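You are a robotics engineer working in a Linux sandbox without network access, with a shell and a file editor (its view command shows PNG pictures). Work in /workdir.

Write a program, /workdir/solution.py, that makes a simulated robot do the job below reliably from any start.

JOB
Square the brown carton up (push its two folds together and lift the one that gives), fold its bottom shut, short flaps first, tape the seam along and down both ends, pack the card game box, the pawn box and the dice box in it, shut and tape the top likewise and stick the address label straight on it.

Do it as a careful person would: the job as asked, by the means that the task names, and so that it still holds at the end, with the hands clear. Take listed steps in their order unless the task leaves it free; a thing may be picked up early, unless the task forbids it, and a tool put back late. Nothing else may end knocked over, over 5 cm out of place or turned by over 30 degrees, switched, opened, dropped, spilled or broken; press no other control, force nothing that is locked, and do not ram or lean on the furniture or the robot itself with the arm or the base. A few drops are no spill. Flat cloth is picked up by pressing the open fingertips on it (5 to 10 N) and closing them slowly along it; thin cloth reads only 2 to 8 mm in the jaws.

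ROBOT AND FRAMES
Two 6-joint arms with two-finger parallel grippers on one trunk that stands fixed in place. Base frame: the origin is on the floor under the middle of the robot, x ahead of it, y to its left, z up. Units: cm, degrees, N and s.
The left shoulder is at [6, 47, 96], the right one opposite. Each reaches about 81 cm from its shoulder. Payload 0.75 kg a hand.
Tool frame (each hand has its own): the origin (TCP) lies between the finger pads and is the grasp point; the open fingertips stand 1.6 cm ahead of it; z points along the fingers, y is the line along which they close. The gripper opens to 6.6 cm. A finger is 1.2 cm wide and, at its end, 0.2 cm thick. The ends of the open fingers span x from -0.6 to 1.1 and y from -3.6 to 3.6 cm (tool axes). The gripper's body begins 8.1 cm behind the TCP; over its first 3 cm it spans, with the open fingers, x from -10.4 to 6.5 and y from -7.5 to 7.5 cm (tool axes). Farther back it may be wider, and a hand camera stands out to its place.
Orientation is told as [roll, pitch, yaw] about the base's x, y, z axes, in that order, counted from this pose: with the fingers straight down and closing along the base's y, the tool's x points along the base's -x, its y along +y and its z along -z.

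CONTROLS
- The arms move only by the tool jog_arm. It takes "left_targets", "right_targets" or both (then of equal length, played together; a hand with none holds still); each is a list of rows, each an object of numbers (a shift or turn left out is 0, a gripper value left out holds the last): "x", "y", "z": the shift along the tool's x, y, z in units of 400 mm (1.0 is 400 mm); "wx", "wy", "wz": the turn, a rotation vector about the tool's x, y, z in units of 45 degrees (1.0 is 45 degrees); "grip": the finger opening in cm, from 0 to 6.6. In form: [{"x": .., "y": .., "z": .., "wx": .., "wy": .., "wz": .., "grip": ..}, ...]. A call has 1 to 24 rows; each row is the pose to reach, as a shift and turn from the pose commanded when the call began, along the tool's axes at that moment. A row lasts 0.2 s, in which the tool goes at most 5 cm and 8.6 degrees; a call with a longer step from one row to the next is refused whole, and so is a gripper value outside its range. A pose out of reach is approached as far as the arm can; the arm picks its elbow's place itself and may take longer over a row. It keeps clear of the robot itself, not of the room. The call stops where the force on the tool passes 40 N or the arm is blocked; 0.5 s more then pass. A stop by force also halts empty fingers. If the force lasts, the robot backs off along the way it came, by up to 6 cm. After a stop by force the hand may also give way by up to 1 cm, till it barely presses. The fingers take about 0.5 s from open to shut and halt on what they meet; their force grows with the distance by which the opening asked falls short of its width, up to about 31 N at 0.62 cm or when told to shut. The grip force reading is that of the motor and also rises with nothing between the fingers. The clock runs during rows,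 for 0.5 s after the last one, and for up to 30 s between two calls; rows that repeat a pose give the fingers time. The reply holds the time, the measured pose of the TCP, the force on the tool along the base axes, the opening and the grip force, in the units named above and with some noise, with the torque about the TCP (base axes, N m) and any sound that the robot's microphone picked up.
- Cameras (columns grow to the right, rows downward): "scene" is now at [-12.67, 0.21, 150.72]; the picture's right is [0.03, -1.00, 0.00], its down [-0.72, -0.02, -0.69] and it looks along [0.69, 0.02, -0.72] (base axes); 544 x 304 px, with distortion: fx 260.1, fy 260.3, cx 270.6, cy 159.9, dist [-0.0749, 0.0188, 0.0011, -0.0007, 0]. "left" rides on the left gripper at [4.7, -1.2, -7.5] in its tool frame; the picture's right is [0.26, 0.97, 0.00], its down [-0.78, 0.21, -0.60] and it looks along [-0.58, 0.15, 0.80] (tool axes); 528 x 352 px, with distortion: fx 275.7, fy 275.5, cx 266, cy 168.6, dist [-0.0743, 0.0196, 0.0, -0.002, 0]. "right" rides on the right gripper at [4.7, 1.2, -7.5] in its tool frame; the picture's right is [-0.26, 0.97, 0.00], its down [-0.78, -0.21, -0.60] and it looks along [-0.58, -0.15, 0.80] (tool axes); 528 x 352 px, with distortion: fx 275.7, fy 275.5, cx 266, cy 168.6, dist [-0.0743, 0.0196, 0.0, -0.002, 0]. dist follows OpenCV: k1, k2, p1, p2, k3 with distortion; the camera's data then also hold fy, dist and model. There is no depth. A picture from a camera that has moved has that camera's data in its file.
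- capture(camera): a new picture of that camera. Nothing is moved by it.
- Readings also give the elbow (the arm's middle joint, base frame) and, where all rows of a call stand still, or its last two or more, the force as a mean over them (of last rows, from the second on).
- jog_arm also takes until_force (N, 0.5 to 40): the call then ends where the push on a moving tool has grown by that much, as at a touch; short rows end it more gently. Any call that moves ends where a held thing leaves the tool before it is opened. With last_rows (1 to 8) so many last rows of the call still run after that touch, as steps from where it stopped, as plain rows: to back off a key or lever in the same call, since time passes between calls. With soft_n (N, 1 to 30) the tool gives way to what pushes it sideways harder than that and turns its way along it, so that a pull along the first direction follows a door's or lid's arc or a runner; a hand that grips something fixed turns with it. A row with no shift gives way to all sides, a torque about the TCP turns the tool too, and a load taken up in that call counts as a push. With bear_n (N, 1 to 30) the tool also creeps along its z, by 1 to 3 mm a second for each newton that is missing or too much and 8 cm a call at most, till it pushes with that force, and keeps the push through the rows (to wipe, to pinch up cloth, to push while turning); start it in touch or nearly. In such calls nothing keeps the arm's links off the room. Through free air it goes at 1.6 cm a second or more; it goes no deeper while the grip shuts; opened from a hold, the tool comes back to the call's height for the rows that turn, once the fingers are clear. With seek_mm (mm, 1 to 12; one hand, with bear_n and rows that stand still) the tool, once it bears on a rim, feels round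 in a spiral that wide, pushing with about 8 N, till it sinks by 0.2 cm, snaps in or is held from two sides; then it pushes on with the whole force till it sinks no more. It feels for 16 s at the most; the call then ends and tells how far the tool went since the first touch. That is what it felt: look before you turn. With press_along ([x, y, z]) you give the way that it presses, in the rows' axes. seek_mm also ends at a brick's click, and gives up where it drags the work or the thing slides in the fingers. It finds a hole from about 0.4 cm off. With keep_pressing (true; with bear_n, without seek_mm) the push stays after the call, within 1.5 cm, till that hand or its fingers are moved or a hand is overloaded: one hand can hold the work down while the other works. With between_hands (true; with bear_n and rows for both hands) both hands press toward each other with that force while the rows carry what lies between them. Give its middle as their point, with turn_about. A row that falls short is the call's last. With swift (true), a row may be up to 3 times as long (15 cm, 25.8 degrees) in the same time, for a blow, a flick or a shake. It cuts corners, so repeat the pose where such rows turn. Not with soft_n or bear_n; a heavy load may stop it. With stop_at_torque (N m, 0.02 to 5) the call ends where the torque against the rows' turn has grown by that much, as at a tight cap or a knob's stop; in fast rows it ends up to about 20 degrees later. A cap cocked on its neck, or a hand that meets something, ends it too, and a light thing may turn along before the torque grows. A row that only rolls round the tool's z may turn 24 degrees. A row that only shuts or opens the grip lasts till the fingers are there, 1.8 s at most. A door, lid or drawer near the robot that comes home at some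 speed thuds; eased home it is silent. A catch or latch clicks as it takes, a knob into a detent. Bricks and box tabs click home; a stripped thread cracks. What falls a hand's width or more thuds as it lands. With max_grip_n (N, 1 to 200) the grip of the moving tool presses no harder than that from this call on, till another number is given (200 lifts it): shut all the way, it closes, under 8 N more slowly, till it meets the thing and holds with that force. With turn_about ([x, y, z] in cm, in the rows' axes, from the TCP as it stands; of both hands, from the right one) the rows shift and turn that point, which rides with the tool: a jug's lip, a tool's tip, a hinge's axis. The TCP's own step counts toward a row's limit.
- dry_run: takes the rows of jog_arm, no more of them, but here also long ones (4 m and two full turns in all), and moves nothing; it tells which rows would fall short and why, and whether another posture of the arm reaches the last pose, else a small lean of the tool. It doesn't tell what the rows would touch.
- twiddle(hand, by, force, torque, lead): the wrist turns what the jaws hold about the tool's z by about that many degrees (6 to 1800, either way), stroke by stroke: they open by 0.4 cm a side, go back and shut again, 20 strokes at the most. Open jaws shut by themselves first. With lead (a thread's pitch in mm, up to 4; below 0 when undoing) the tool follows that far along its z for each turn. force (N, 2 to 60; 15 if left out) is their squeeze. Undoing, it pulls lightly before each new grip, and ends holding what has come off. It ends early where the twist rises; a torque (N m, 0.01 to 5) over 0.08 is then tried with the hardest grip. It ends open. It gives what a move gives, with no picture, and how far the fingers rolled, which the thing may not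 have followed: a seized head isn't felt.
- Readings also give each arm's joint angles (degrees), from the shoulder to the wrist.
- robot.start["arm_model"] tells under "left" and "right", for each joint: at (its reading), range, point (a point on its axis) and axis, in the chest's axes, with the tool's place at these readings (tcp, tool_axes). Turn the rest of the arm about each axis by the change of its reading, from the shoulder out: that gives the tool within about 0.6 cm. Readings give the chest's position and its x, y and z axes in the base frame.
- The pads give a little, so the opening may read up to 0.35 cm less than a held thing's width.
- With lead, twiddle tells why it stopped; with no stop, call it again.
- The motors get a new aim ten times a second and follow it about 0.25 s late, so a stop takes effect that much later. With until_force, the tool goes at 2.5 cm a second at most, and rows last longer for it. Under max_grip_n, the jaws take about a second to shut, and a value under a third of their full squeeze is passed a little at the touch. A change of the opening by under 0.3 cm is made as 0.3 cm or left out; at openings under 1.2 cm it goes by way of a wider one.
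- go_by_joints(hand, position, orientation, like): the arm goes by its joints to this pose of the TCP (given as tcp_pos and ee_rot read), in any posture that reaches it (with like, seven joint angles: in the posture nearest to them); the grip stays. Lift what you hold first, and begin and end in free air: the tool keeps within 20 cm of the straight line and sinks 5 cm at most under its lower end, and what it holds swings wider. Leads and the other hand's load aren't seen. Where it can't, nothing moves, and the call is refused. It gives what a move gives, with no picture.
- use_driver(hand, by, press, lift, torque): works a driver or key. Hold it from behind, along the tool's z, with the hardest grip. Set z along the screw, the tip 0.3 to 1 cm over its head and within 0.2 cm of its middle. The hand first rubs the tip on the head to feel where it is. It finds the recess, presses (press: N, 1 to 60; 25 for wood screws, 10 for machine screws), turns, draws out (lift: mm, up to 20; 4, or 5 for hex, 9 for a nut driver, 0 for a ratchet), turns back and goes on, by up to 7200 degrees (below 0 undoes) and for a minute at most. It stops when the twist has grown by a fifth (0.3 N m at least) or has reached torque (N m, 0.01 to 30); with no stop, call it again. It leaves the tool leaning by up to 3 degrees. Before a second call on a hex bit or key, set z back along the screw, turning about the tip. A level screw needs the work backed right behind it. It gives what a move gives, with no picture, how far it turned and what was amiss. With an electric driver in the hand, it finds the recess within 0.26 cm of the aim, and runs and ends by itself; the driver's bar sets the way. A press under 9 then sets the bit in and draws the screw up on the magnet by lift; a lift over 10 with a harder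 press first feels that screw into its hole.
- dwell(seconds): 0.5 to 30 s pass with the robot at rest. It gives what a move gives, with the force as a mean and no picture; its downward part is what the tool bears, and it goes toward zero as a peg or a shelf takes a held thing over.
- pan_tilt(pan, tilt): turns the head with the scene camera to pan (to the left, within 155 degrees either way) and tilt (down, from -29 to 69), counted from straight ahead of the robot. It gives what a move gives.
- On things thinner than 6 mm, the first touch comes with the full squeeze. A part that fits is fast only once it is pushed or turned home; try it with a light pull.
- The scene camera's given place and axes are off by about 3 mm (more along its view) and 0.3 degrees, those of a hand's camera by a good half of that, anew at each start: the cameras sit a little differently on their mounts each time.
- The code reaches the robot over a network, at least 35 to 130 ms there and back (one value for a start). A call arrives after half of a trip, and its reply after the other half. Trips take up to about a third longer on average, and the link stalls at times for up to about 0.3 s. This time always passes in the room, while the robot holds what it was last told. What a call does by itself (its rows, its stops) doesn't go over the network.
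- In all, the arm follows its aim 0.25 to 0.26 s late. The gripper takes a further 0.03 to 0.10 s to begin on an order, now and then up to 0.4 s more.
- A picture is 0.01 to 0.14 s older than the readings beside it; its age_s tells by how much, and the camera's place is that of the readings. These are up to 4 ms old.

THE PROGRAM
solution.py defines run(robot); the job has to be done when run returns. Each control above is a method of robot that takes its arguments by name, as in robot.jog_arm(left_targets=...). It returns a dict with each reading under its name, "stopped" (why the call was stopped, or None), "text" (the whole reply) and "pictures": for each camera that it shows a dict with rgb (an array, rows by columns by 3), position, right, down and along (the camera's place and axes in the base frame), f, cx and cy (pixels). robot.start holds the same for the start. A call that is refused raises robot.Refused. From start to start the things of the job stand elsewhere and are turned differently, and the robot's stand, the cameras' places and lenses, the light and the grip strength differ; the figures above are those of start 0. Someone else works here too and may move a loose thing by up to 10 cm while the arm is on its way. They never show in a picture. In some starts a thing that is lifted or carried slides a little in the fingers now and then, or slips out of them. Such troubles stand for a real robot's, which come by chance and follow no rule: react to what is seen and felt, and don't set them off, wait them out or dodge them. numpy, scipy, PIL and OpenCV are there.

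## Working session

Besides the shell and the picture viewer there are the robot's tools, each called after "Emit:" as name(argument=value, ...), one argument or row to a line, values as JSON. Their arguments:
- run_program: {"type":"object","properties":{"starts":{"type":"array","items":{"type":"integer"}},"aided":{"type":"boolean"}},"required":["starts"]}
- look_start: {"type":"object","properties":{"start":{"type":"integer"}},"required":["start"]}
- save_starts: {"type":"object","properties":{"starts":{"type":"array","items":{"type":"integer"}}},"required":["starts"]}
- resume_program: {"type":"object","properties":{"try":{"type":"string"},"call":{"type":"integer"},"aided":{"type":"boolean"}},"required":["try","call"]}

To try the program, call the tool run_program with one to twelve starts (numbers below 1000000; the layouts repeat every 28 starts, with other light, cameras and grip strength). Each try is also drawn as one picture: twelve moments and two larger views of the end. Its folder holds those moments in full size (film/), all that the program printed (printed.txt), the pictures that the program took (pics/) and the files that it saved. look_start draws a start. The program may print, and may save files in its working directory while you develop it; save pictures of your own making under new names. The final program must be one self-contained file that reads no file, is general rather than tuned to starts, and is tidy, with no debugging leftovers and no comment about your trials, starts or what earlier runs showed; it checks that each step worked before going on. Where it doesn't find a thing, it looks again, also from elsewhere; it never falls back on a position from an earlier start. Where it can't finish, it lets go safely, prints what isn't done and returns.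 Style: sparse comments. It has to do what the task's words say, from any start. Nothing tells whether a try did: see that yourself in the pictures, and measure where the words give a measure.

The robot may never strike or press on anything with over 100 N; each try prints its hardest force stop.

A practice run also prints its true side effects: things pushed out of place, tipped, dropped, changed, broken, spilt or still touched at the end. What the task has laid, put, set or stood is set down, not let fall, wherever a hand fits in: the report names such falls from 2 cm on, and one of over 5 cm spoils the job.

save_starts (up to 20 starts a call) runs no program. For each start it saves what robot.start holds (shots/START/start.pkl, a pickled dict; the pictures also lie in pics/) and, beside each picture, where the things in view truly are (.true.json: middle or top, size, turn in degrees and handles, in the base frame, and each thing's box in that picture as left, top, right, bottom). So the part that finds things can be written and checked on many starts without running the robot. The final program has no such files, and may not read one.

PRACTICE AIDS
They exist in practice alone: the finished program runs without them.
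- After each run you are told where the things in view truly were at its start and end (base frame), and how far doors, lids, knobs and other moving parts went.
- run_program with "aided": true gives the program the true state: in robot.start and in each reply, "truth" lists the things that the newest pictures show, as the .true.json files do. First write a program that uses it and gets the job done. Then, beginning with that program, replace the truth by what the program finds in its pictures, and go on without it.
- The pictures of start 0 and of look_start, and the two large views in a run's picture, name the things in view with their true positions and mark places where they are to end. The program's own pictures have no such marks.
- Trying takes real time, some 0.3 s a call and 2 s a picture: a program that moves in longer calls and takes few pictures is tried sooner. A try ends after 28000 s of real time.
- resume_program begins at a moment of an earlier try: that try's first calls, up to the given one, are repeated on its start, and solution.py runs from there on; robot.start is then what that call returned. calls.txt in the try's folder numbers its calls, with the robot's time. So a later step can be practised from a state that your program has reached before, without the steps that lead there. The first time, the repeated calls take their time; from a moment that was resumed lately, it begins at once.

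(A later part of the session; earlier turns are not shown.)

Emit:
run_program(
  starts=[48,49,50,51,52,53,54,55,76,77,78,79],
  aided=true,
)

```text
start 48: the program ran to its end; ended at 995 s after 594 calls; force stops 0; side effects: none; picture: runs/109_start48/film.png
truly, at the start (base frame, cm): brown carton middle [42.4, -11.9, 76.1], turned -91.0 degrees; card game box middle [33.2, 4.9, 77.0], turned 79.0 degrees; brown carton inside top [38.0, -11.8, 84.2], turned -91.0 degrees; pawn box middle [44.9, 19.5, 77.4], turned 17.0 degrees; dice box middle [33.1, 13.9, 76.9], turned -122.0 degrees; address label middle [54.0, 15.4, 83.4], turned -91.0 degrees; brown carton front bottom flap middle [33.3, -11.7, 76.1], turned to 0.0 degrees (shut 90.0, open 0.0); brown carton left bottom flap middle [33.7, -8.7, 76.7], turned to 0.0 degrees (shut 90.0, open 0.0); brown carton left wall middle [42.5, -8.9, 76.7], turned to 2.0 degrees (shut 90.0, open 0.0); brown carton back bottom flap middle [33.0, -27.7, 77.0], turned to 0.0 degrees (shut 90.0, open 0.0); packing board middle [44.3, -19.9, 75.4], turned -91.0 degrees; brown carton back wall middle [42.1, -27.9, 77.0], turned to 178.0 degrees (shut 90.0, open 0.0); label feeder middle [56.6, 15.3, 79.6], turned -91.0 degrees; brown carton front top flap middle [51.6, -12.1, 76.1], turned to 0.0 degrees (shut 90.0, open 0.0); brown carton left top flap middle [51.2, -9.1, 76.7], turned to 0.0 degrees (shut 90.0, open 0.0); brown carton back top flap middle [51.2, -28.1, 77.0], turned to 0.0 degrees (shut 90.0, open 0.0)
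truly, at the end (base frame, cm): brown carton middle [37.7, -20.1, 81.1], turned 147.0 degrees; address label middle [44.4, -9.7, 86.4], turned -122.0 degrees; blue tape gun middle [44.6, -52.1, 78.8], turned 6.0 degrees
truly, parts that move: brown carton front bottom flap turns from 90 (shut) to 0 (open) degrees: 0 at the start, 0 to 90.4 on the way, 90 at the end; brown carton left bottom flap turns from 90 (shut) to 0 (open) degrees: 0 at the start, 0 to 156.1 on the way, 89.8 at the end; brown carton left wall turns from 90 (shut) to 0 (open) degrees: 2 at the start, 2 to 135 on the way, 92.1 at the end; brown carton back bottom flap turns from 90 (shut) to 0 (open) degrees: 0 at the start, -2.3 to 90.4 on the way, 90 at the end; brown carton back wall turns from 90 (shut) to 0 (open) degrees: 178 at the start, 45 to 178 on the way, 87.9 at the end; brown carton front top flap turns from 90 (shut) to 0 (open) degrees: 0 at the start, -3.7 to 90.4 on the way, 90.3 at the end; brown carton left top flap turns from 90 (shut) to 0 (open) degrees: 0 at the start, 0 to 157.1 on the way, 91.7 at the end; brown carton back top flap turns from 90 (shut) to 0 (open) degrees: 0 at the start, -2 to 90.3 on the way, 90.3 at the end

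start 49: the program ran to its end; ended at 635 s after 373 calls; force stops 0; side effects: none; picture: runs/109_start49/film.png
truly, at the start (base frame, cm): brown carton middle [45.2, -17.6, 76.1], turned -91.0 degrees; card game box middle [33.6, -0.2, 77.0], turned -147.0 degrees; brown carton inside top [40.8, -17.5, 84.2], turned -91.0 degrees; pawn box middle [47.5, 6.5, 77.4], turned -8.0 degrees; dice box middle [31.3, 9.9, 76.9], turned -162.0 degrees; address label middle [56.7, 9.7, 83.4], turned -91.0 degrees; brown carton left bottom flap middle [36.5, -14.4, 76.7], turned to 0.0 degrees (shut 90.0, open 0.0); brown carton front bottom flap middle [36.1, -17.4, 76.1], turned to 0.0 degrees (shut 90.0, open 0.0); brown carton back bottom flap middle [35.8, -33.4, 77.0], turned to 0.0 degrees (shut 90.0, open 0.0); label feeder middle [59.3, 9.7, 79.6], turned -91.0 degrees; brown carton left wall middle [45.3, -14.6, 76.7], turned to 2.0 degrees (shut 90.0, open 0.0); brown carton back wall middle [44.9, -33.5, 77.0], turned to 178.0 degrees (shut 90.0, open 0.0); packing board middle [47.1, -25.6, 75.4], turned -91.0 degrees; brown carton left top flap middle [54.0, -14.7, 76.7], turned to 0.0 degrees (shut 90.0, open 0.0); brown carton front top flap middle [54.3, -17.7, 76.1], turned to 0.0 degrees (shut 90.0, open 0.0); brown carton back top flap middle [54.0, -33.7, 77.0], turned to 0.0 degrees (shut 90.0, open 0.0)
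truly, at the end (base frame, cm): brown carton middle [35.2, -25.2, 81.1], turned 91.0 degrees; card game box middle [48.2, -24.9, 77.7], turned -174.0 degrees; pawn box middle [38.9, 6.1, 79.4], turned -3.0 degrees; dice box middle [31.3, 9.9, 76.9], turned -162.0 degrees; address label middle [56.7, 9.7, 83.4], turned -91.0 degrees; label feeder middle [59.3, 9.7, 79.6], turned -91.0 degrees; brown carton right wall middle [43.2, -14.2, 81.1], turned to 92.1 degrees (shut 90.0, open 0.0); brown carton right top flap middle [43.2, -14.2, 89.9], turned to -0.0 degrees (shut 90.0, open 0.0); brown carton right bottom flap middle [43.1, -18.3, 76.5], turned to 90.0 degrees (shut 90.0, open 0.0); brown carton left top flap middle [43.5, -36.6, 89.9], turned to 0.0 degrees (shut 90.0, open 0.0); brown carton front top flap middle [35.2, -25.2, 90.3], turned to 0.4 degrees (shut 90.0, open 0.0); packing board middle [47.1, -25.6, 75.4], turned -91.0 degrees; brown carton back wall middle [51.5, -25.6, 81.1], turned to 87.9 degrees (shut 90.0, open 0.0); brown carton back top flap middle [51.6, -25.6, 90.3], turned to -1.5 degrees (shut 90.0, open 0.0); brown carton left wall middle [43.5, -36.6, 81.1], turned to 92.1 degrees (shut 90.0, open 0.0); blue tape gun middle [46.7, -57.0, 78.8], turned 10.0 degrees
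truly, parts that move: brown carton left bottom flap turns from 90 (shut) to 0 (open) degrees: 0 at the start, 0 to 156.2 on the way, 90 at the end; brown carton front bottom flap turns from 90 (shut) to 0 (open) degrees: 0 at the start, 0 to 90.4 on the way, 90.3 at the end; brown carton back bottom flap turns from 90 (shut) to 0 (open) degrees: 0 at the start, -2.4 to 90.4 on the way, 90.3 at the end; brown carton left wall turns from 90 (shut) to 0 (open) degrees: 2 at the start, 2 to 135 on the way, 92.1 at the end; brown carton back wall turns from 90 (shut) to 0 (open) degrees: 178 at the start, 45 to 178 on the way, 87.9 at the end; brown carton left top flap turns from 90 (shut) to 0 (open) degrees: 0 at the start, 0 to 0 on the way, 0 at the end; brown carton front top flap turns from 90 (shut) to 0 (open) degrees: 0 at the start, -2.9 to 1.1 on the way, 0.4 at the end; brown carton back top flap turns from 90 (shut) to 0 (open) degrees: 0 at the start, -1.7 to 3.8 on the way, -1.5 at the end

start 50: the program ran to its end; ended at 936 s after 543 calls; force stops 0; side effects: none; picture: runs/109_start50/film.png
truly, at the start (base frame, cm): brown carton middle [45.3, -20.7, 76.1], turned -95.0 degrees; card game box middle [35.1, -1.1, 77.0], turned -75.0 degrees; brown carton inside top [40.8, -20.3, 84.2], turned -95.0 degrees; pawn box middle [49.9, 12.8, 77.4], turned -98.0 degrees; dice box middle [36.8, 7.5, 76.9], turned -173.0 degrees; address label middle [58.8, 5.6, 83.4], turned -95.0 degrees; brown carton back wall middle [43.8, -36.7, 77.0], turned to 178.0 degrees (shut 90.0, open 0.0); brown carton back bottom flap middle [34.7, -35.8, 77.0], turned to 0.0 degrees (shut 90.0, open 0.0); brown carton back top flap middle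 [52.9, -37.5, 77.0], turned to 0.0 degrees (shut 90.0, open 0.0); packing board middle [46.5, -28.9, 75.4], turned -95.0 degrees; brown carton left wall middle [45.5, -17.7, 76.7], turned to 2.0 degrees (shut 90.0, open 0.0); brown carton front bottom flap middle [36.2, -19.9, 76.1], turned to 0.0 degrees (shut 90.0, open 0.0); brown carton front top flap middle [54.3, -21.6, 76.1], turned to 0.0 degrees (shut 90.0, open 0.0); brown carton left bottom flap middle [36.8, -16.9, 76.7], turned to 0.0 degrees (shut 90.0, open 0.0); brown carton left top flap middle [54.2, -18.6, 76.7], turned to 0.0 degrees (shut 90.0, open 0.0); blue tape gun middle [43.0, -60.3, 78.8], turned 5.0 degrees
truly, at the end (base frame, cm): brown carton middle [38.8, -20.1, 81.1], turned 146.0 degrees; address label middle [45.5, -10.4, 86.4], turned -124.0 degrees; blue tape gun middle [42.8, -60.0, 78.8], turned 7.0 degrees
truly, parts that move: brown carton back wall turns from 90 (shut) to 0 (open) degrees: 178 at the start, 45 to 178 on the way, 87.9 at the end; brown carton back bottom flap turns from 90 (shut) to 0 (open) degrees: 0 at the start, -2.4 to 90.5 on the way, 90.1 at the end; brown carton back top flap turns from 90 (shut) to 0 (open) degrees: 0 at the start, -2 to 90.4 on the way, 90.4 at the end; brown carton left wall turns from 90 (shut) to 0 (open) degrees: 2 at the start, 2 to 135 on the way, 92.1 at the end; brown carton front bottom flap turns from 90 (shut) to 0 (open) degrees: 0 at the start, 0 to 90.4 on the way, 90.1 at the end; brown carton front top flap turns from 90 (shut) to 0 (open) degrees: 0 at the start, -5.1 to 90.5 on the way, 90.3 at the end; brown carton left bottom flap turns from 90 (shut) to 0 (open) degrees: 0 at the start, 0 to 159.8 on the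 way, 89.8 at the end; brown carton left top flap turns from 90 (shut) to 0 (open) degrees: 0 at the start, 0 to 156.8 on the way, 95.2 at the end

start 51: the program ran to its end; ended at 950 s after 545 calls; force stops 0; side effects: none; picture: runs/109_start51/film.png
truly, at the start (base frame, cm): brown carton middle [45.1, -18.6, 76.1], turned -94.0 degrees; card game box middle [34.5, -2.3, 77.0], turned 79.0 degrees; brown carton inside top [40.7, -18.3, 84.2], turned -94.0 degrees; pawn box middle [44.4, -0.3, 77.4], turned -12.0 degrees; dice box middle [33.1, 14.9, 76.9], turned -70.0 degrees; address label middle [57.9, 8.2, 83.4], turned -94.0 degrees; brown carton back wall middle [44.1, -34.5, 77.0], turned to 178.0 degrees (shut 90.0, open 0.0); brown carton back bottom flap middle [35.0, -33.9, 77.0], turned to 0.0 degrees (shut 90.0, open 0.0); packing board middle [46.6, -26.7, 75.4], turned -94.0 degrees; brown carton front bottom flap middle [36.0, -18.0, 76.1], turned to 0.0 degrees (shut 90.0, open 0.0); brown carton left wall middle [45.3, -15.6, 76.7], turned to 2.0 degrees (shut 90.0, open 0.0); brown carton left bottom flap middle [36.6, -15.0, 76.7], turned to 0.0 degrees (shut 90.0, open 0.0); brown carton back top flap middle [53.2, -35.1, 77.0], turned to 0.0 degrees (shut 90.0, open 0.0); brown carton front top flap middle [54.3, -19.2, 76.1], turned to 0.0 degrees (shut 90.0, open 0.0); brown carton left top flap middle [54.1, -16.1, 76.7], turned to 0.0 degrees (shut 90.0, open 0.0); label feeder middle [60.5, 8.0, 79.6], turned -94.0 degrees
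truly, at the end (base frame, cm): brown carton middle [38.7, -19.7, 81.1], turned 145.0 degrees; address label middle [46.0, -10.1, 86.4], turned -125.0 degrees; blue tape gun middle [44.8, -58.1, 78.8], turned 6.0 degrees
truly, parts that move: brown carton back wall turns from 90 (shut) to 0 (open) degrees: 178 at the start, 45 to 178 on the way, 87.9 at the end; brown carton back bottom flap turns from 90 (shut) to 0 (open) degrees: 0 at the start, -2.5 to 90.5 on the way, 90 at the end; brown carton front bottom flap turns from 90 (shut) to 0 (open) degrees: 0 at the start, 0 to 90.5 on the way, 90 at the end; brown carton left wall turns from 90 (shut) to 0 (open) degrees: 2 at the start, 2 to 135 on the way, 92.1 at the end; brown carton left bottom flap turns from 90 (shut) to 0 (open) degrees: 0 at the start, 0 to 159.5 on the way, 89.8 at the end; brown carton back top flap turns from 90 (shut) to 0 (open) degrees: 0 at the start, -1.5 to 90.4 on the way, 90.4 at the end; brown carton front top flap turns from 90 (shut) to 0 (open) degrees: 0 at the start, -4.5 to 90.5 on the way, 90.3 at the end; brown carton left top flap turns from 90 (shut) to 0 (open) degrees: 0 at the start, 0 to 157.4 on the way, 94.4 at the end

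start 52: the program ran to its end; ended at 1024 s after 629 calls; force stops 0; side effects: none; picture: runs/109_start52/film.png
truly, at the start (base frame, cm): brown carton middle [45.1, -1.0, 76.1], turned -85.0 degrees; card game box middle [32.4, 18.8, 77.0], turned 33.0 degrees; brown carton inside top [40.7, -1.4, 84.2], turned -85.0 degrees; pawn box middle [41.2, 29.6, 77.4], turned 29.0 degrees; dice box middle [31.0, 30.4, 76.9], turned -106.0 degrees; address label middle [53.7, 27.4, 83.4], turned -85.0 degrees; brown carton left bottom flap middle [36.1, 1.3, 76.7], turned to 0.0 degrees (shut 90.0, open 0.0); brown carton front bottom flap middle [36.0, -1.8, 76.1], turned to 0.0 degrees (shut 90.0, open 0.0); brown carton left wall middle [44.9, 2.0, 76.7], turned to 2.0 degrees (shut 90.0, open 0.0); brown carton back bottom flap middle [37.4, -17.7, 77.0], turned to 0.0 degrees (shut 90.0, open 0.0); packing board middle [47.8, -8.8, 75.4], turned -85.0 degrees; brown carton back wall middle [46.5, -16.9, 77.0], turned to 178.0 degrees (shut 90.0, open 0.0); brown carton left top flap middle [53.6, 2.8, 76.7], turned to 0.0 degrees (shut 90.0, open 0.0); brown carton front top flap middle [54.2, -0.2, 76.1], turned to 0.0 degrees (shut 90.0, open 0.0); brown carton back top flap middle [55.6, -16.1, 77.0], turned to 0.0 degrees (shut 90.0, open 0.0); label feeder middle [56.3, 27.6, 79.6], turned -85.0 degrees
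truly, at the end (base frame, cm): brown carton middle [38.0, -20.9, 81.1], turned 150.0 degrees; address label middle [44.1, -10.5, 86.4], turned -120.0 degrees; brown carton front top flap middle [40.0, -17.4, 86.2], turned to 90.3 degrees (shut 90.0, open 0.0); blue tape gun middle [52.3, -40.1, 78.8], turned 14.0 degrees
truly, parts that move: brown carton left bottom flap turns from 90 (shut) to 0 (open) degrees: 0 at the start, 0 to 157.6 on the way, 89.7 at the end; brown carton front bottom flap turns from 90 (shut) to 0 (open) degrees: 0 at the start, 0 to 90.3 on the way, 90 at the end; brown carton left wall turns from 90 (shut) to 0 (open) degrees: 2 at the start, 2 to 135 on the way, 92.1 at the end; brown carton back bottom flap turns from 90 (shut) to 0 (open) degrees: 0 at the start, -2.4 to 90.4 on the way, 90 at the end; brown carton back wall turns from 90 (shut) to 0 (open) degrees: 178 at the start, 45 to 178 on the way, 87.9 at the end; brown carton left top flap turns from 90 (shut) to 0 (open) degrees: 0 at the start, 0 to 154.7 on the way, 93.8 at the end; brown carton front top flap turns from 90 (shut) to 0 (open) degrees: 0 at the start, -4.2 to 90.4 on the way, 90.3 at the end; brown carton back top flap turns from 90 (shut) to 0 (open) degrees: 0 at the start, -2.1 to 90.4 on the way, 90.4 at the end

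start 53: the program ran to its end; ended at 1011 s after 586 calls; force stops 0; side effects: none; picture: runs/109_start53/film.png
truly, at the start (base frame, cm): card game box middle [36.4, 12.5, 77.0], turned -21.0 degrees; brown carton inside top [41.9, -4.6, 84.2], turned -88.0 degrees; pawn box middle [45.1, 30.1, 77.4], turned 59.0 degrees; dice box middle [36.0, 29.0, 76.9], turned -60.0 degrees; address label middle [56.3, 23.4, 83.4], turned -88.0 degrees; label feeder middle [58.9, 23.5, 79.6], turned -88.0 degrees; brown carton left bottom flap middle [37.5, -1.7, 76.7], turned to 0.0 degrees (shut 90.0, open 0.0); brown carton front bottom flap middle [37.2, -4.7, 76.1], turned to 0.0 degrees (shut 90.0, open 0.0); brown carton left wall middle [46.2, -1.4, 76.7], turned to 2.0 degrees (shut 90.0, open 0.0); brown carton back bottom flap middle [37.7, -20.7, 77.0], turned to 0.0 degrees (shut 90.0, open 0.0); packing board middle [48.6, -12.4, 75.4], turned -88.0 degrees; brown carton back wall middle [46.9, -20.4, 77.0], turned to 178.0 degrees (shut 90.0, open 0.0); brown carton left top flap middle [54.9, -1.1, 76.7], turned to 0.0 degrees (shut 90.0, open 0.0); brown carton front top flap middle [55.4, -4.1, 76.1], turned to 0.0 degrees (shut 90.0, open 0.0); brown carton back top flap middle [56.0, -20.1, 77.0], turned to 0.0 degrees (shut 90.0, open 0.0); mug middle [81.8, 26.7, 79.8], turned 91.0 degrees
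truly, at the end (base frame, cm): brown carton middle [37.5, -19.4, 81.1], turned 147.0 degrees; address label middle [44.2, -9.5, 86.4], turned -123.0 degrees; blue tape gun middle [49.5, -43.7, 78.8], turned 14.0 degrees
truly, parts that move: brown carton left bottom flap turns from 90 (shut) to 0 (open) degrees: 0 at the start, 0 to 157.3 on the way, 89.8 at the end; brown carton front bottom flap turns from 90 (shut) to 0 (open) degrees: 0 at the start, 0 to 90.4 on the way, 90.1 at the end; brown carton left wall turns from 90 (shut) to 0 (open) degrees: 2 at the start, 2 to 135 on the way, 92.1 at the end; brown carton back bottom flap turns from 90 (shut) to 0 (open) degrees: 0 at the start, -2.4 to 90.4 on the way, 90.1 at the end; brown carton back wall turns from 90 (shut) to 0 (open) degrees: 178 at the start, 45 to 178 on the way, 87.9 at the end; brown carton left top flap turns from 90 (shut) to 0 (open) degrees: 0 at the start, 0 to 156.7 on the way, 95.2 at the end; brown carton front top flap turns from 90 (shut) to 0 (open) degrees: 0 at the start, -4.7 to 90.5 on the way, 90.3 at the end; brown carton back top flap turns from 90 (shut) to 0 (open) degrees: 0 at the start, -2.3 to 90.4 on the way, 90.4 at the end

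start 54: the program ran to its end; ended at 1002 s after 567 calls; force stops 0; side effects: none; picture: runs/109_start54/film.png
truly, at the start (base frame, cm): card game box middle [41.7, 6.3, 77.0], turned -52.0 degrees; brown carton inside top [45.1, -18.0, 84.2], turned -95.0 degrees; pawn box middle [52.4, 4.1, 77.4], turned -69.0 degrees; dice box middle [41.6, 16.6, 76.9], turned 115.0 degrees; address label middle [62.8, 8.1, 83.4], turned -95.0 degrees; brown carton left bottom flap middle [41.1, -14.6, 76.7], turned to 0.0 degrees (shut 90.0, open 0.0); brown carton front bottom flap middle [40.4, -17.6, 76.1], turned to 0.0 degrees (shut 90.0, open 0.0); brown carton left wall middle [49.8, -15.4, 76.7], turned to 2.0 degrees (shut 90.0, open 0.0); brown carton back bottom flap middle [39.0, -33.5, 77.0], turned to 0.0 degrees (shut 90.0, open 0.0); packing board middle [50.8, -26.5, 75.4], turned -95.0 degrees; brown carton back wall middle [48.1, -34.3, 77.0], turned to 178.0 degrees (shut 90.0, open 0.0); brown carton left top flap middle [58.5, -16.1, 76.7], turned to 0.0 degrees (shut 90.0, open 0.0); brown carton front top flap middle [58.6, -19.2, 76.1], turned to 0.0 degrees (shut 90.0, open 0.0); brown carton back top flap middle [57.2, -35.1, 77.0], turned to 0.0 degrees (shut 90.0, open 0.0); label feeder middle [65.4, 7.9, 79.6], turned -95.0 degrees
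truly, at the end (base frame, cm): brown carton middle [39.0, -20.3, 81.1], turned 147.0 degrees; address label middle [45.9, -10.4, 86.4], turned -122.0 degrees; blue tape gun middle [48.3, -57.8, 78.8], turned 5.0 degrees
truly, parts that move: brown carton left bottom flap turns from 90 (shut) to 0 (open) degrees: 0 at the start, 0 to 157.5 on the way, 89.8 at the end; brown carton front bottom flap turns from 90 (shut) to 0 (open) degrees: 0 at the start, 0 to 90.4 on the way, 90 at the end; brown carton left wall turns from 90 (shut) to 0 (open) degrees: 2 at the start, 2 to 135 on the way, 92.1 at the end; brown carton back bottom flap turns from 90 (shut) to 0 (open) degrees: 0 at the start, -2.4 to 90.4 on the way, 90 at the end; brown carton back wall turns from 90 (shut) to 0 (open) degrees: 178 at the start, 45 to 178 on the way, 87.9 at the end; brown carton left top flap turns from 90 (shut) to 0 (open) degrees: 0 at the start, 0 to 157.9 on the way, 95.9 at the end; brown carton front top flap turns from 90 (shut) to 0 (open) degrees: 0 at the start, -5.1 to 90.4 on the way, 90.3 at the end; brown carton back top flap turns from 90 (shut) to 0 (open) degrees: 0 at the start, -2.3 to 90.5 on the way, 90.4 at the end

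start 55: the program ran to its end; ended at 1042 s after 620 calls; force stops 0; side effects: none; picture: runs/109_start55/film.png
truly, at the start (base frame, cm): brown carton middle [41.9, 3.0, 76.1], turned -86.0 degrees; card game box middle [28.7, 24.1, 77.0], turned 118.0 degrees; brown carton inside top [37.5, 2.6, 84.2], turned -86.0 degrees; pawn box middle [41.3, 19.4, 77.4], turned -79.0 degrees; dice box middle [27.8, 33.9, 76.9], turned -31.0 degrees; address label middle [49.8, 30.6, 83.4], turned -82.0 degrees; brown carton front bottom flap middle [32.8, 2.3, 76.1], turned to 0.0 degrees (shut 90.0, open 0.0); brown carton left bottom flap middle [33.0, 5.3, 76.7], turned to 0.0 degrees (shut 90.0, open 0.0); brown carton back bottom flap middle [34.0, -13.7, 77.0], turned to 0.0 degrees (shut 90.0, open 0.0); brown carton left wall middle [41.7, 6.0, 76.7], turned to 2.0 degrees (shut 90.0, open 0.0); brown carton back wall middle [43.1, -13.0, 77.0], turned to 178.0 degrees (shut 90.0, open 0.0); packing board middle [45.7, -5.8, 75.4], turned -82.0 degrees; brown carton front top flap middle [51.0, 3.7, 76.1], turned to 0.0 degrees (shut 90.0, open 0.0); brown carton left top flap middle [50.4, 6.6, 76.7], turned to 0.0 degrees (shut 90.0, open 0.0); brown carton back top flap middle [52.2, -12.3, 77.0], turned to 0.0 degrees (shut 90.0, open 0.0); label feeder middle [52.4, 31.0, 79.6], turned -82.0 degrees
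truly, at the end (base frame, cm): brown carton middle [38.0, -19.5, 81.1], turned 145.0 degrees; address label middle [45.3, -9.8, 86.4], turned -124.0 degrees; blue tape gun middle [50.1, -36.7, 78.8], turned 24.0 degrees
truly, parts that move: brown carton front bottom flap turns from 90 (shut) to 0 (open) degrees: 0 at the start, 0 to 90.4 on the way, 90 at the end; brown carton left bottom flap turns from 90 (shut) to 0 (open) degrees: 0 at the start, 0 to 158 on the way, 89.8 at the end; brown carton back bottom flap turns from 90 (shut) to 0 (open) degrees: 0 at the start, -2.6 to 90.4 on the way, 90 at the end; brown carton left wall turns from 90 (shut) to 0 (open) degrees: 2 at the start, 2 to 135 on the way, 92.1 at the end; brown carton back wall turns from 90 (shut) to 0 (open) degrees: 178 at the start, 45 to 178 on the way, 87.9 at the end; brown carton front top flap turns from 90 (shut) to 0 (open) degrees: 0 at the start, -4.4 to 90.4 on the way, 90.3 at the end; brown carton left top flap turns from 90 (shut) to 0 (open) degrees: 0 at the start, 0 to 157.2 on the way, 95.4 at the end; brown carton back top flap turns from 90 (shut) to 0 (open) degrees: 0 at the start, -2.4 to 90.4 on the way, 90.4 at the end

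start 76: the program ran to its end; ended at 1079 s after 627 calls; force stops 1, the hardest at 44 N; side effects: none; picture: runs/109_start76/film.png
truly, at the start (base frame, cm): brown carton middle [42.4, -11.9, 76.1], turned -91.0 degrees; card game box middle [33.2, 4.9, 77.0], turned 79.0 degrees; brown carton inside top [38.0, -11.8, 84.2], turned -91.0 degrees; pawn box middle [44.9, 19.5, 77.4], turned 17.0 degrees; dice box middle [33.2, 13.9, 76.9], turned -122.0 degrees; address label middle [54.0, 15.3, 83.4], turned -91.0 degrees; brown carton front bottom flap middle [33.3, -11.7, 76.1], turned to 0.0 degrees (shut 90.0, open 0.0); brown carton left bottom flap middle [33.7, -8.7, 76.7], turned to 0.0 degrees (shut 90.0, open 0.0); label feeder middle [56.6, 15.3, 79.6], turned -91.0 degrees; brown carton back bottom flap middle [33.0, -27.7, 77.0], turned to 0.0 degrees (shut 90.0, open 0.0); brown carton left wall middle [42.5, -8.9, 76.7], turned to 2.0 degrees (shut 90.0, open 0.0); brown carton back wall middle [42.1, -27.9, 77.0], turned to 178.0 degrees (shut 90.0, open 0.0); packing board middle [44.3, -20.0, 75.4], turned -91.0 degrees; brown carton left top flap middle [51.2, -9.1, 76.7], turned to 0.0 degrees (shut 90.0, open 0.0); brown carton front top flap middle [51.6, -12.1, 76.1], turned to 0.0 degrees (shut 90.0, open 0.0); brown carton back top flap middle [51.2, -28.1, 77.0], turned to 0.0 degrees (shut 90.0, open 0.0)
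truly, at the end (base frame, cm): brown carton middle [38.2, -19.9, 81.1], turned 146.0 degrees; address label middle [45.3, -9.9, 86.4], turned -124.0 degrees; blue tape gun middle [43.8, -51.4, 78.8], turned 11.0 degrees
truly, parts that move: brown carton front bottom flap turns from 90 (shut) to 0 (open) degrees: 0 at the start, 0 to 90.4 on the way, 90.1 at the end; brown carton left bottom flap turns from 90 (shut) to 0 (open) degrees: 0 at the start, -0.1 to 158.5 on the way, 89.9 at the end; brown carton back bottom flap turns from 90 (shut) to 0 (open) degrees: 0 at the start, -2.4 to 90.5 on the way, 90.1 at the end; brown carton left wall turns from 90 (shut) to 0 (open) degrees: 2 at the start, 2 to 135 on the way, 92.1 at the end; brown carton back wall turns from 90 (shut) to 0 (open) degrees: 178 at the start, 45 to 178 on the way, 87.9 at the end; brown carton left top flap turns from 90 (shut) to 0 (open) degrees: 0 at the start, -0.1 to 156.4 on the way, 94.9 at the end; brown carton front top flap turns from 90 (shut) to 0 (open) degrees: 0 at the start, -4.3 to 90.5 on the way, 90.3 at the end; brown carton back top flap turns from 90 (shut) to 0 (open) degrees: 0 at the start, -1.8 to 90.4 on the way, 90.4 at the end

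start 77: the program ran to its end; ended at 952 s after 543 calls; force stops 0; side effects: none; picture: runs/109_start77/film.png
truly, at the start (base frame, cm): brown carton middle [45.2, -17.6, 76.1], turned -91.0 degrees; card game box middle [33.6, -0.2, 77.0], turned -147.0 degrees; brown carton inside top [40.8, -17.5, 84.2], turned -91.0 degrees; pawn box middle [47.5, 6.5, 77.4], turned -8.0 degrees; dice box middle [31.3, 9.9, 76.9], turned -162.0 degrees; address label middle [56.7, 9.7, 83.4], turned -91.0 degrees; label feeder middle [59.3, 9.7, 79.6], turned -91.0 degrees; brown carton left bottom flap middle [36.5, -14.4, 76.7], turned to 0.0 degrees (shut 90.0, open 0.0); brown carton front bottom flap middle [36.1, -17.4, 76.1], turned to 0.0 degrees (shut 90.0, open 0.0); brown carton left wall middle [45.3, -14.6, 76.7], turned to 2.0 degrees (shut 90.0, open 0.0); brown carton back bottom flap middle [35.8, -33.4, 77.0], turned to 0.0 degrees (shut 90.0, open 0.0); packing board middle [47.1, -25.6, 75.4], turned -91.0 degrees; brown carton back wall middle [44.9, -33.5, 77.0], turned to 178.0 degrees (shut 90.0, open 0.0); brown carton left top flap middle [54.0, -14.7, 76.7], turned to 0.0 degrees (shut 90.0, open 0.0); brown carton front top flap middle [54.3, -17.7, 76.1], turned to 0.0 degrees (shut 90.0, open 0.0); brown carton back top flap middle [54.0, -33.7, 77.0], turned to 0.0 degrees (shut 90.0, open 0.0)
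truly, at the end (base frame, cm): brown carton middle [38.2, -20.3, 81.1], turned 147.0 degrees; address label middle [45.2, -10.4, 86.4], turned -122.0 degrees; blue tape gun middle [46.7, -57.3, 78.8], turned 10.0 degrees
truly, parts that move: brown carton left bottom flap turns from 90 (shut) to 0 (open) degrees: 0 at the start, 0 to 158.3 on the way, 89.7 at the end; brown carton front bottom flap turns from 90 (shut) to 0 (open) degrees: 0 at the start, -0.2 to 90.4 on the way, 90 at the end; brown carton left wall turns from 90 (shut) to 0 (open) degrees: 2 at the start, 2 to 135 on the way, 92.1 at the end; brown carton back bottom flap turns from 90 (shut) to 0 (open) degrees: 0 at the start, -2.4 to 90.4 on the way, 90.1 at the end; brown carton back wall turns from 90 (shut) to 0 (open) degrees: 178 at the start, 45 to 178 on the way, 87.9 at the end; brown carton left top flap turns from 90 (shut) to 0 (open) degrees: 0 at the start, 0 to 157 on the way, 95.4 at the end; brown carton front top flap turns from 90 (shut) to 0 (open) degrees: 0 at the start, -4.5 to 90.4 on the way, 90.3 at the end; brown carton back top flap turns from 90 (shut) to 0 (open) degrees: 0 at the start, -2.4 to 90.4 on the way, 90.4 at the end

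start 78: the program ran to its end; ended at 985 s after 554 calls; force stops 0; side effects: none; picture: runs/109_start78/film.png
truly, at the start (base frame, cm): brown carton middle [45.3, -20.7, 76.1], turned -95.0 degrees; card game box middle [35.1, -1.1, 77.0], turned -75.0 degrees; brown carton inside top [40.8, -20.3, 84.2], turned -95.0 degrees; pawn box middle [49.9, 12.8, 77.4], turned -98.0 degrees; dice box middle [36.8, 7.5, 76.9], turned -173.0 degrees; address label middle [58.8, 5.6, 83.4], turned -95.0 degrees; brown carton left bottom flap middle [36.8, -16.9, 76.7], turned to 0.0 degrees (shut 90.0, open 0.0); label feeder middle [61.3, 5.4, 79.6], turned -95.0 degrees; brown carton front bottom flap middle [36.2, -19.9, 76.1], turned to 0.0 degrees (shut 90.0, open 0.0); brown carton back bottom flap middle [34.7, -35.8, 77.0], turned to 0.0 degrees (shut 90.0, open 0.0); brown carton left wall middle [45.5, -17.7, 76.7], turned to 2.0 degrees (shut 90.0, open 0.0); brown carton back wall middle [43.8, -36.7, 77.0], turned to 178.0 degrees (shut 90.0, open 0.0); packing board middle [46.5, -28.9, 75.4], turned -95.0 degrees; brown carton left top flap middle [54.2, -18.5, 76.7], turned to 0.0 degrees (shut 90.0, open 0.0); brown carton front top flap middle [54.4, -21.6, 76.1], turned to 0.0 degrees (shut 90.0, open 0.0); brown carton back top flap middle [52.9, -37.5, 77.0], turned to 0.0 degrees (shut 90.0, open 0.0)
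truly, at the end (base frame, cm): brown carton middle [38.6, -19.0, 81.2], turned 145.0 degrees; address label middle [45.5, -9.2, 86.4], turned -125.0 degrees; blue tape gun middle [43.8, -60.0, 78.8], turned 5.0 degrees
truly, parts that move: brown carton left bottom flap turns from 90 (shut) to 0 (open) degrees: 0 at the start, 0 to 157.1 on the way, 89.8 at the end; brown carton front bottom flap turns from 90 (shut) to 0 (open) degrees: 0 at the start, -0.1 to 90.4 on the way, 90 at the end; brown carton back bottom flap turns from 90 (shut) to 0 (open) degrees: 0 at the start, -2.4 to 90.4 on the way, 90 at the end; brown carton left wall turns from 90 (shut) to 0 (open) degrees: 2 at the start, 2 to 135 on the way, 92 at the end; brown carton back wall turns from 90 (shut) to 0 (open) degrees: 178 at the start, 45 to 178 on the way, 88 at the end; brown carton left top flap turns from 90 (shut) to 0 (open) degrees: 0 at the start, 0 to 156.9 on the way, 94.5 at the end; brown carton front top flap turns from 90 (shut) to 0 (open) degrees: 0 at the start, -4.3 to 90.4 on the way, 90.3 at the end; brown carton back top flap turns from 90 (shut) to 0 (open) degrees: 0 at the start, -2.2 to 90.4 on the way, 90.4 at the end

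start 79: the program ran to its end; ended at 946 s after 547 calls; force stops 0; side effects: none; picture: runs/109_start79/film.png
truly, at the start (base frame, cm): brown carton middle [45.1, -18.6, 76.1], turned -94.0 degrees; card game box middle [34.5, -2.3, 77.0], turned 79.0 degrees; brown carton inside top [40.7, -18.3, 84.2], turned -94.0 degrees; pawn box middle [44.4, -0.3, 77.4], turned -12.0 degrees; dice box middle [33.1, 14.9, 76.9], turned -70.0 degrees; address label middle [57.9, 8.2, 83.4], turned -94.0 degrees; brown carton left bottom flap middle [36.6, -15.0, 76.7], turned to 0.0 degrees (shut 90.0, open 0.0); brown carton front bottom flap middle [36.0, -18.0, 76.1], turned to 0.0 degrees (shut 90.0, open 0.0); brown carton left wall middle [45.3, -15.6, 76.7], turned to 2.0 degrees (shut 90.0, open 0.0); brown carton back bottom flap middle [35.0, -33.9, 77.0], turned to 0.0 degrees (shut 90.0, open 0.0); packing board middle [46.6, -26.7, 75.4], turned -94.0 degrees; brown carton back wall middle [44.1, -34.5, 77.0], turned to 178.0 degrees (shut 90.0, open 0.0); brown carton left top flap middle [54.1, -16.1, 76.7], turned to 0.0 degrees (shut 90.0, open 0.0); brown carton front top flap middle [54.3, -19.2, 76.1], turned to 0.0 degrees (shut 90.0, open 0.0); brown carton back top flap middle [53.2, -35.1, 77.0], turned to 0.0 degrees (shut 90.0, open 0.0); label feeder middle [60.5, 8.0, 79.6], turned -94.0 degrees
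truly, at the end (base frame, cm): brown carton middle [37.9, -19.6, 81.2], turned 144.0 degrees; address label middle [45.0, -9.6, 86.4], turned -125.0 degrees; blue tape gun middle [44.4, -58.1, 78.8], turned 7.0 degrees
truly, parts that move: brown carton left bottom flap turns from 90 (shut) to 0 (open) degrees: 0 at the start, 0 to 155.9 on the way, 89.8 at the end; brown carton front bottom flap turns from 90 (shut) to 0 (open) degrees: 0 at the start, 0 to 90.5 on the way, 90.1 at the end; brown carton left wall turns from 90 (shut) to 0 (open) degrees: 2 at the start, 2 to 135 on the way, 92.1 at the end; brown carton back bottom flap turns from 90 (shut) to 0 (open) degrees: 0 at the start, -2.5 to 90.4 on the way, 90.1 at the end; brown carton back wall turns from 90 (shut) to 0 (open) degrees: 178 at the start, 45 to 178 on the way, 87.9 at the end; brown carton left top flap turns from 90 (shut) to 0 (open) degrees: 0 at the start, 0 to 155.5 on the way, 94.4 at the end; brown carton front top flap turns from 90 (shut) to 0 (open) degrees: 0 at the start, -5 to 90.5 on the way, 90.3 at the end; brown carton back top flap turns from 90 (shut) to 0 (open) degrees: 0 at the start, -1.8 to 90.4 on the way, 90.4 at the end
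```

```bash
cd /workdir && ./lqq 109 | cut -c1-160; ./lg 109_start49 | sed -n '/\[26[0-9]\]/,$p' | cut -c1-160 | head -50
```

```text
runs/109_start48
[15] surprises [3.52 3.52 0.32 0.54 0.28 0.28] [0.3 0.56]
[197] near f5.4 y2.3 (-12.5,-0.4,-1.1) (-12.4,-0.4,-1.7)R (-12.5,-0.9,-5.3) (-12.6,-1.5,-6.5) (-12.5,-2.6,-4.2) (-12.5,-2.5,-4.2) (-12.4,-2.6,-6.6) (-12.6,-2.7,
[414] crease 2.02 1.0
[587] ALL DONE
runs/109_start49
[15] surprises [1.4 7.45 0.23 0.22 0.23 0.26] [0.28 0.67]
[262] pawn box relay right [37 0 75.9] 25.0 [0 -30 -0] [-2.3 0 2.29]
[275] PRINT the pawn box slipped out of the fingers; trying again
[284] inside 0
[286] inside 0
[288] see pawn box q0.71 err [3.5 0.1] -78 
[291] see pawn box q0.76 err [3.2 1.5] -72 
[296] see pawn box q0.82 err [2.5 1.2] 90 
[296] PRINT the pawn box has moved; trying again
[302] see pawn box q0.69 err [3.7 0] -78 
[304] see pawn box q0.75 err [3.1 1.4] -72 
[309] see pawn box q0.75 err [2.1 1.3] 89 
[309] PRINT the pawn box has moved; trying again
[315] see pawn box q0.71 err [3.5 0.1] -78 
[317] see pawn box q0.79 err [3.3 1.4] -74 
[322] see pawn box q0.79 err [2.5 1.3] 90 
[322] PRINT the pawn box has moved; trying again
[328] see pawn box q0.70 err [3.5 0.1] -78 
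[330] see pawn box q0.74 err [3 1.3] -72 
[335] see pawn box q0.71 err [1.6 1.5] 90 
[335] PRINT the pawn box has moved; trying again
[341] see pawn box q0.71 err [3.6 1] -84 
[341] draw right [0 -45 40]
[353] see pawn box q0.69 err [2.4 1.1] -83 
[355] see pawn box q0.77 err [2.8 1.1] -79 
[360] see pawn box q0.88 err [1.6 0.6] -86 
[360] PRINT the pawn box has moved; trying again
[368] see pawn box q0.75 err [3.4 1.2] -81 
[373] see pawn box q0.70 err [1.4 0.2] -90 
[373] Traceback (most recent call last):
@run @experiment @insist @pack @put_in @relay @pick @confirm <run_path>.Failed: the pawn box has moved
runs/109_start50
[15] surprises [6.2 5.17 0.11 0.03 0.37 0.53] [0.29 0.69]
[18] see tape gun q0.92 err [0.5 0.3] 0 
[18] see pawn box q0.95 err [0.2 -0.5] 1 
[63] see [42.6 -17.3 89] yaw -58.0 th 94.1 [35 35 0 0] q0.85 err [-0.2 -0.3] 2.7 th+3 [-1 -6 -1 -0]
[94] see [43.3 -17.4 89] yaw -56.9 th 92.4 [94 94 0 0] q0.95 err [0.1 -0.3] 2.5 th+0 [-2 -2 -1 -0]
[123] see tape gun q0.90 err [0.3 0.6] 2 
[127] see tape gun q0.89 err [0.4 0.5] 2 
[213] see [43.3 -16.4 81.2] yaw -114.5 th 92.3 [0 0 0 0] q1.00 err [-0.1 -0.3] 2.8 th+0 [0 0 -0 0]
[543] ALL DONE
runs/109_start51
[15] surprises [3.27 1.71 0.16 0.26 0.26 0.16] [0.28 0.64]
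[216] see [44.4 -18.2 81.2] yaw -117.8 th 89.0 [0 0 0 0] q0.91 err [0.2 0] -2.6 th-3 [0 0 -1 0]
[290] inside 982
[541] ALL DONE
runs/109_start52
[15] surprises [3.97 7.07 0.47 0.45 0.25 0.68] [0.38 0.56]
[149] far f4.8 y-1.6 (12.3,1.7,-4.2) (12.4,1.5,-4.3) (12.2,1.7,-4.3) (11.7,1.3,-4.1) (11.9,0.4,-4.5) (11.9,0.3,-4.5)R (11.8,-0.3,-1.5)R
[192] near f5.4 y0.0 (-13.0,0.4,-1.2) (-13.1,0.2,-1.9)R (-13.3,0.2,-5.4)R
[365] PRINT the dice box slipped out of the fingers; trying again
[374] inside 0
[376] inside 0
[619] ALL DONE
runs/109_start53
[15] surprises [5.36 3.57 0.26 0.21 0.62 0.2] [0.32 0.62]
[250] see card game box q0.74 err [-0.1 -0.6] -1 
[448] see tape gun q0.88 err [-0.1 -0.8] -2 
[582] ALL DONE
runs/109_start54
[15] surprises [3.23 2.72 0.17 0.19 0.35 0.17] [0.3 0.62]
[18] see pawn box q0.99 err [0.5 -0] 0 
[63] see [42.6 -14.1 89] yaw -56.7 th 94.3 [35 35 0 0] q0.85 err [-0.3 -0.2] 2.5 th+3 [-3 -8 -1 -0]
[279] pawn box relay right [40 3 75.9] 25.0 [0 -42 -0] [-0.67 0 2.09]
[566] ALL DONE
runs/109_start55
[15] surprises [3 2.21 0.08 0.23 0.14 0.24] [0.39 0.64]
[18] see tape gun q0.93 err [0.4 0.5] 1 
[122] see tape gun q0.94 err [0.3 0.5] 1 
[125] see tape gun q0.93 err [0.4 0.5] 1 
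[249] see card game box NONE q0.00
[249] PRINT the card game box has moved; trying again
[488] see tape gun q0.93 err [0.5 -0.1] 0 
[613] ALL DONE
runs/109_start76
[15] surprises [3.6 3.65 0.24 0.37 0.36 0.17] [0.3 0.63]
[32] STOPPED jog_arm stopped in row 6 (left hand): the force on the tool passed its limit at 44 N (the readings are from after the stop); the commanded pose is 
[32] PRINT stopped in row 6 (left hand): the force on the tool passed its limit at 44 N (the readings are from after the stop); the commanded pose is now the me
[45] PRINT the fold slipped off the fingers; trying again
[155] see tape gun q0.91 err [0.3 0.6] 1 
[158] see tape gun q0.91 err [0.3 0.7] 2 
[244] see [43.4 -16.4 81.2] yaw -113.3 th 92.4 [0 0 0 0] q0.99 err [0.1 -0.3] 2.7 th+0 [0 -0 -0 -0]
[246] see [43.4 -16.3 81.2] yaw -112.9 th 92.4 [0 0 0 0] q0.91 err [0.1 -0.2] 3.0 th+0 [0 -0 -0 -0]
[365] PRINT the dice box has moved; trying again
[620] ALL DONE
runs/109_start77
[15] surprises [0.91 7.1 0.4 0.71 0.6 0.7] [0.31 0.66]
[63] see [43.4 -15.2 89] yaw -56.7 th 94.4 [35 35 0 0] q0.85 err [-0.4 -0.3] 2.9 th+3 [-2 -6 0 1]
[262] pawn box relay right [37 0 75.9] -155.0 [-10.36 -29.59 -174.84] [2.4 -0.22 2.46]
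[539] ALL DONE
runs/109_start78
[15] surprises [6.38 5.21 0.26 0.36 0.26 0.89] [0.29 0.6]
[18] see pawn box q0.97 err [0.5 -0.2] -3 
[232] see card game box q0.68 err [-0.6 -0.2] 0 
[307] inside 461
[433] see tape gun q0.90 err [-0 0.5] 1 
[436] see tape gun q0.89 err [-0.1 0.7] 2 
[554] ALL DONE
runs/109_start79
[15] surprises [3.67 2.32 0.46 0.6 0.28 0.48] [0.3 0.63]
[18] see label q0.99 err [0.5 0.2] 0 
[289] inside 919
[542] ALL DONE
[261] see [43.8 -25.8 81.2] yaw -90.6 th 92.4 [0 0 0 0] q0.97 err [0.4 -0.1] -1.3 th+0 [0 0 2 -0]
[262] pawn box relay right [37 0 75.9] 25.0 [0 -30 -0] [-2.3 0 2.29]
[267] see pawn box q1.00 err [-0 0.1] 0 
[272] see pawn box q0.97 err [-0.1 -0] -1 
[274] r tip [47 4.8 76.2] miss [-0.3 0.3 -0.1 -0.2 0.1 -0.6] F [2.8 2.3 4.7] w 5.1
[275] STOPPED jog_arm stopped in row 6 (right hand): the held thing left the tool; the commanded pose is now the measured one
[275] PRINT the pawn box slipped out of the fingers; trying again
[275] at pack put_in relay pick move drive play check_holds
[282] see [43.8 -25.8 81.2] yaw -90.6 th 92.4 [0 0 0 0] q0.97 err [0.4 -0.1] -1.3 th+0 [0 0 2 -0]
[284] inside 0
[284] boxes c [-0.6 4.4 1.8] 7/0 p [-31.6 0.6 3.5] -2/90
[286] inside 0
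[286] boxes c [-0.6 4.4 1.8] 7/0 p [-31.6 0.6 3.5] -2/90
[288] see pawn box q0.71 err [3.5 0.1] -78 
[289] pawn box relay left [37 0 75.9] 25.0 [0 -15 -0] [-0.26 0 2.45]
[291] see pawn box q0.76 err [3.2 1.5] -72 
[296] see pawn box q0.82 err [2.5 1.2] 90 
[296] PRINT the pawn box has moved; trying again
[296] at pack put_in relay pick confirm
[301] see [43.8 -25.8 81.2] yaw -90.6 th 92.4 [0 0 0 0] q0.97 err [0.4 -0.1] -1.3 th+0 [0 0 2 -0]
[302] see pawn box q0.69 err [3.7 0] -78 
[302] pawn box relay left [37 0 75.9] 25.0 [0 -15 -0] [-0.26 0 2.45]
[304] see pawn box q0.75 err [3.1 1.4] -72 
[309] see pawn box q0.75 err [2.1 1.3] 89 
[309] PRINT the pawn box has moved; trying again
[309] at pack put_in relay pick confirm
[314] see [43.8 -25.8 81.2] yaw -90.6 th 92.4 [0 0 0 0] q0.97 err [0.4 -0.1] -1.3 th+0 [0 0 2 -0]
[315] see pawn box q0.71 err [3.5 0.1] -78 
[315] pawn box relay left [37 0 75.9] 25.0 [0 -15 -0] [-0.26 0 2.45]
[317] see pawn box q0.79 err [3.3 1.4] -74 
[322] see pawn box q0.79 err [2.5 1.3] 90 
[322] PRINT the pawn box has moved; trying again
[322] at pack put_in relay pick confirm
[327] see [43.8 -25.8 81.2] yaw -90.6 th 92.4 [0 0 0 0] q0.97 err [0.4 -0.1] -1.3 th+0 [0 0 2 -0]
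[328] see pawn box q0.70 err [3.5 0.1] -78 
[328] pawn box relay left [37 0 75.9] 25.0 [0 -15 -0] [-0.26 0 2.45]
[330] see pawn box q0.74 err [3 1.3] -72 
[335] see pawn box q0.71 err [1.6 1.5] 90 
[335] PRINT the pawn box has moved; trying again
[335] at pack put_in relay pick confirm
[340] see [43.8 -25.8 81.2] yaw -90.6 th 92.4 [0 0 0 0] q0.97 err [0.4 -0.1] -1.3 th+0 [0 0 2 -0]
[341] see pawn box q0.71 err [3.6 1] -84 
[341] draw right [0 -45 40]
[353] see pawn box q0.69 err [2.4 1.1] -83 
[353] pawn box relay left [37 0 75.9] 25.0 [0 0 -0] [-0 0 2.5]
[355] see pawn box q0.77 err [2.8 1.1] -79 
[360] see pawn box q0.88 err [1.6 0.6] -86 
[360] PRINT the pawn box has moved; trying again
[360] at pack put_in relay pick confirm
[365] see [43.8 -25.8 81.2] yaw -90.6 th 92.4 [0 0 0 0] q0.97 err [0.4 -0.1] -1.3 th+0 [0 0 2 -0]
```

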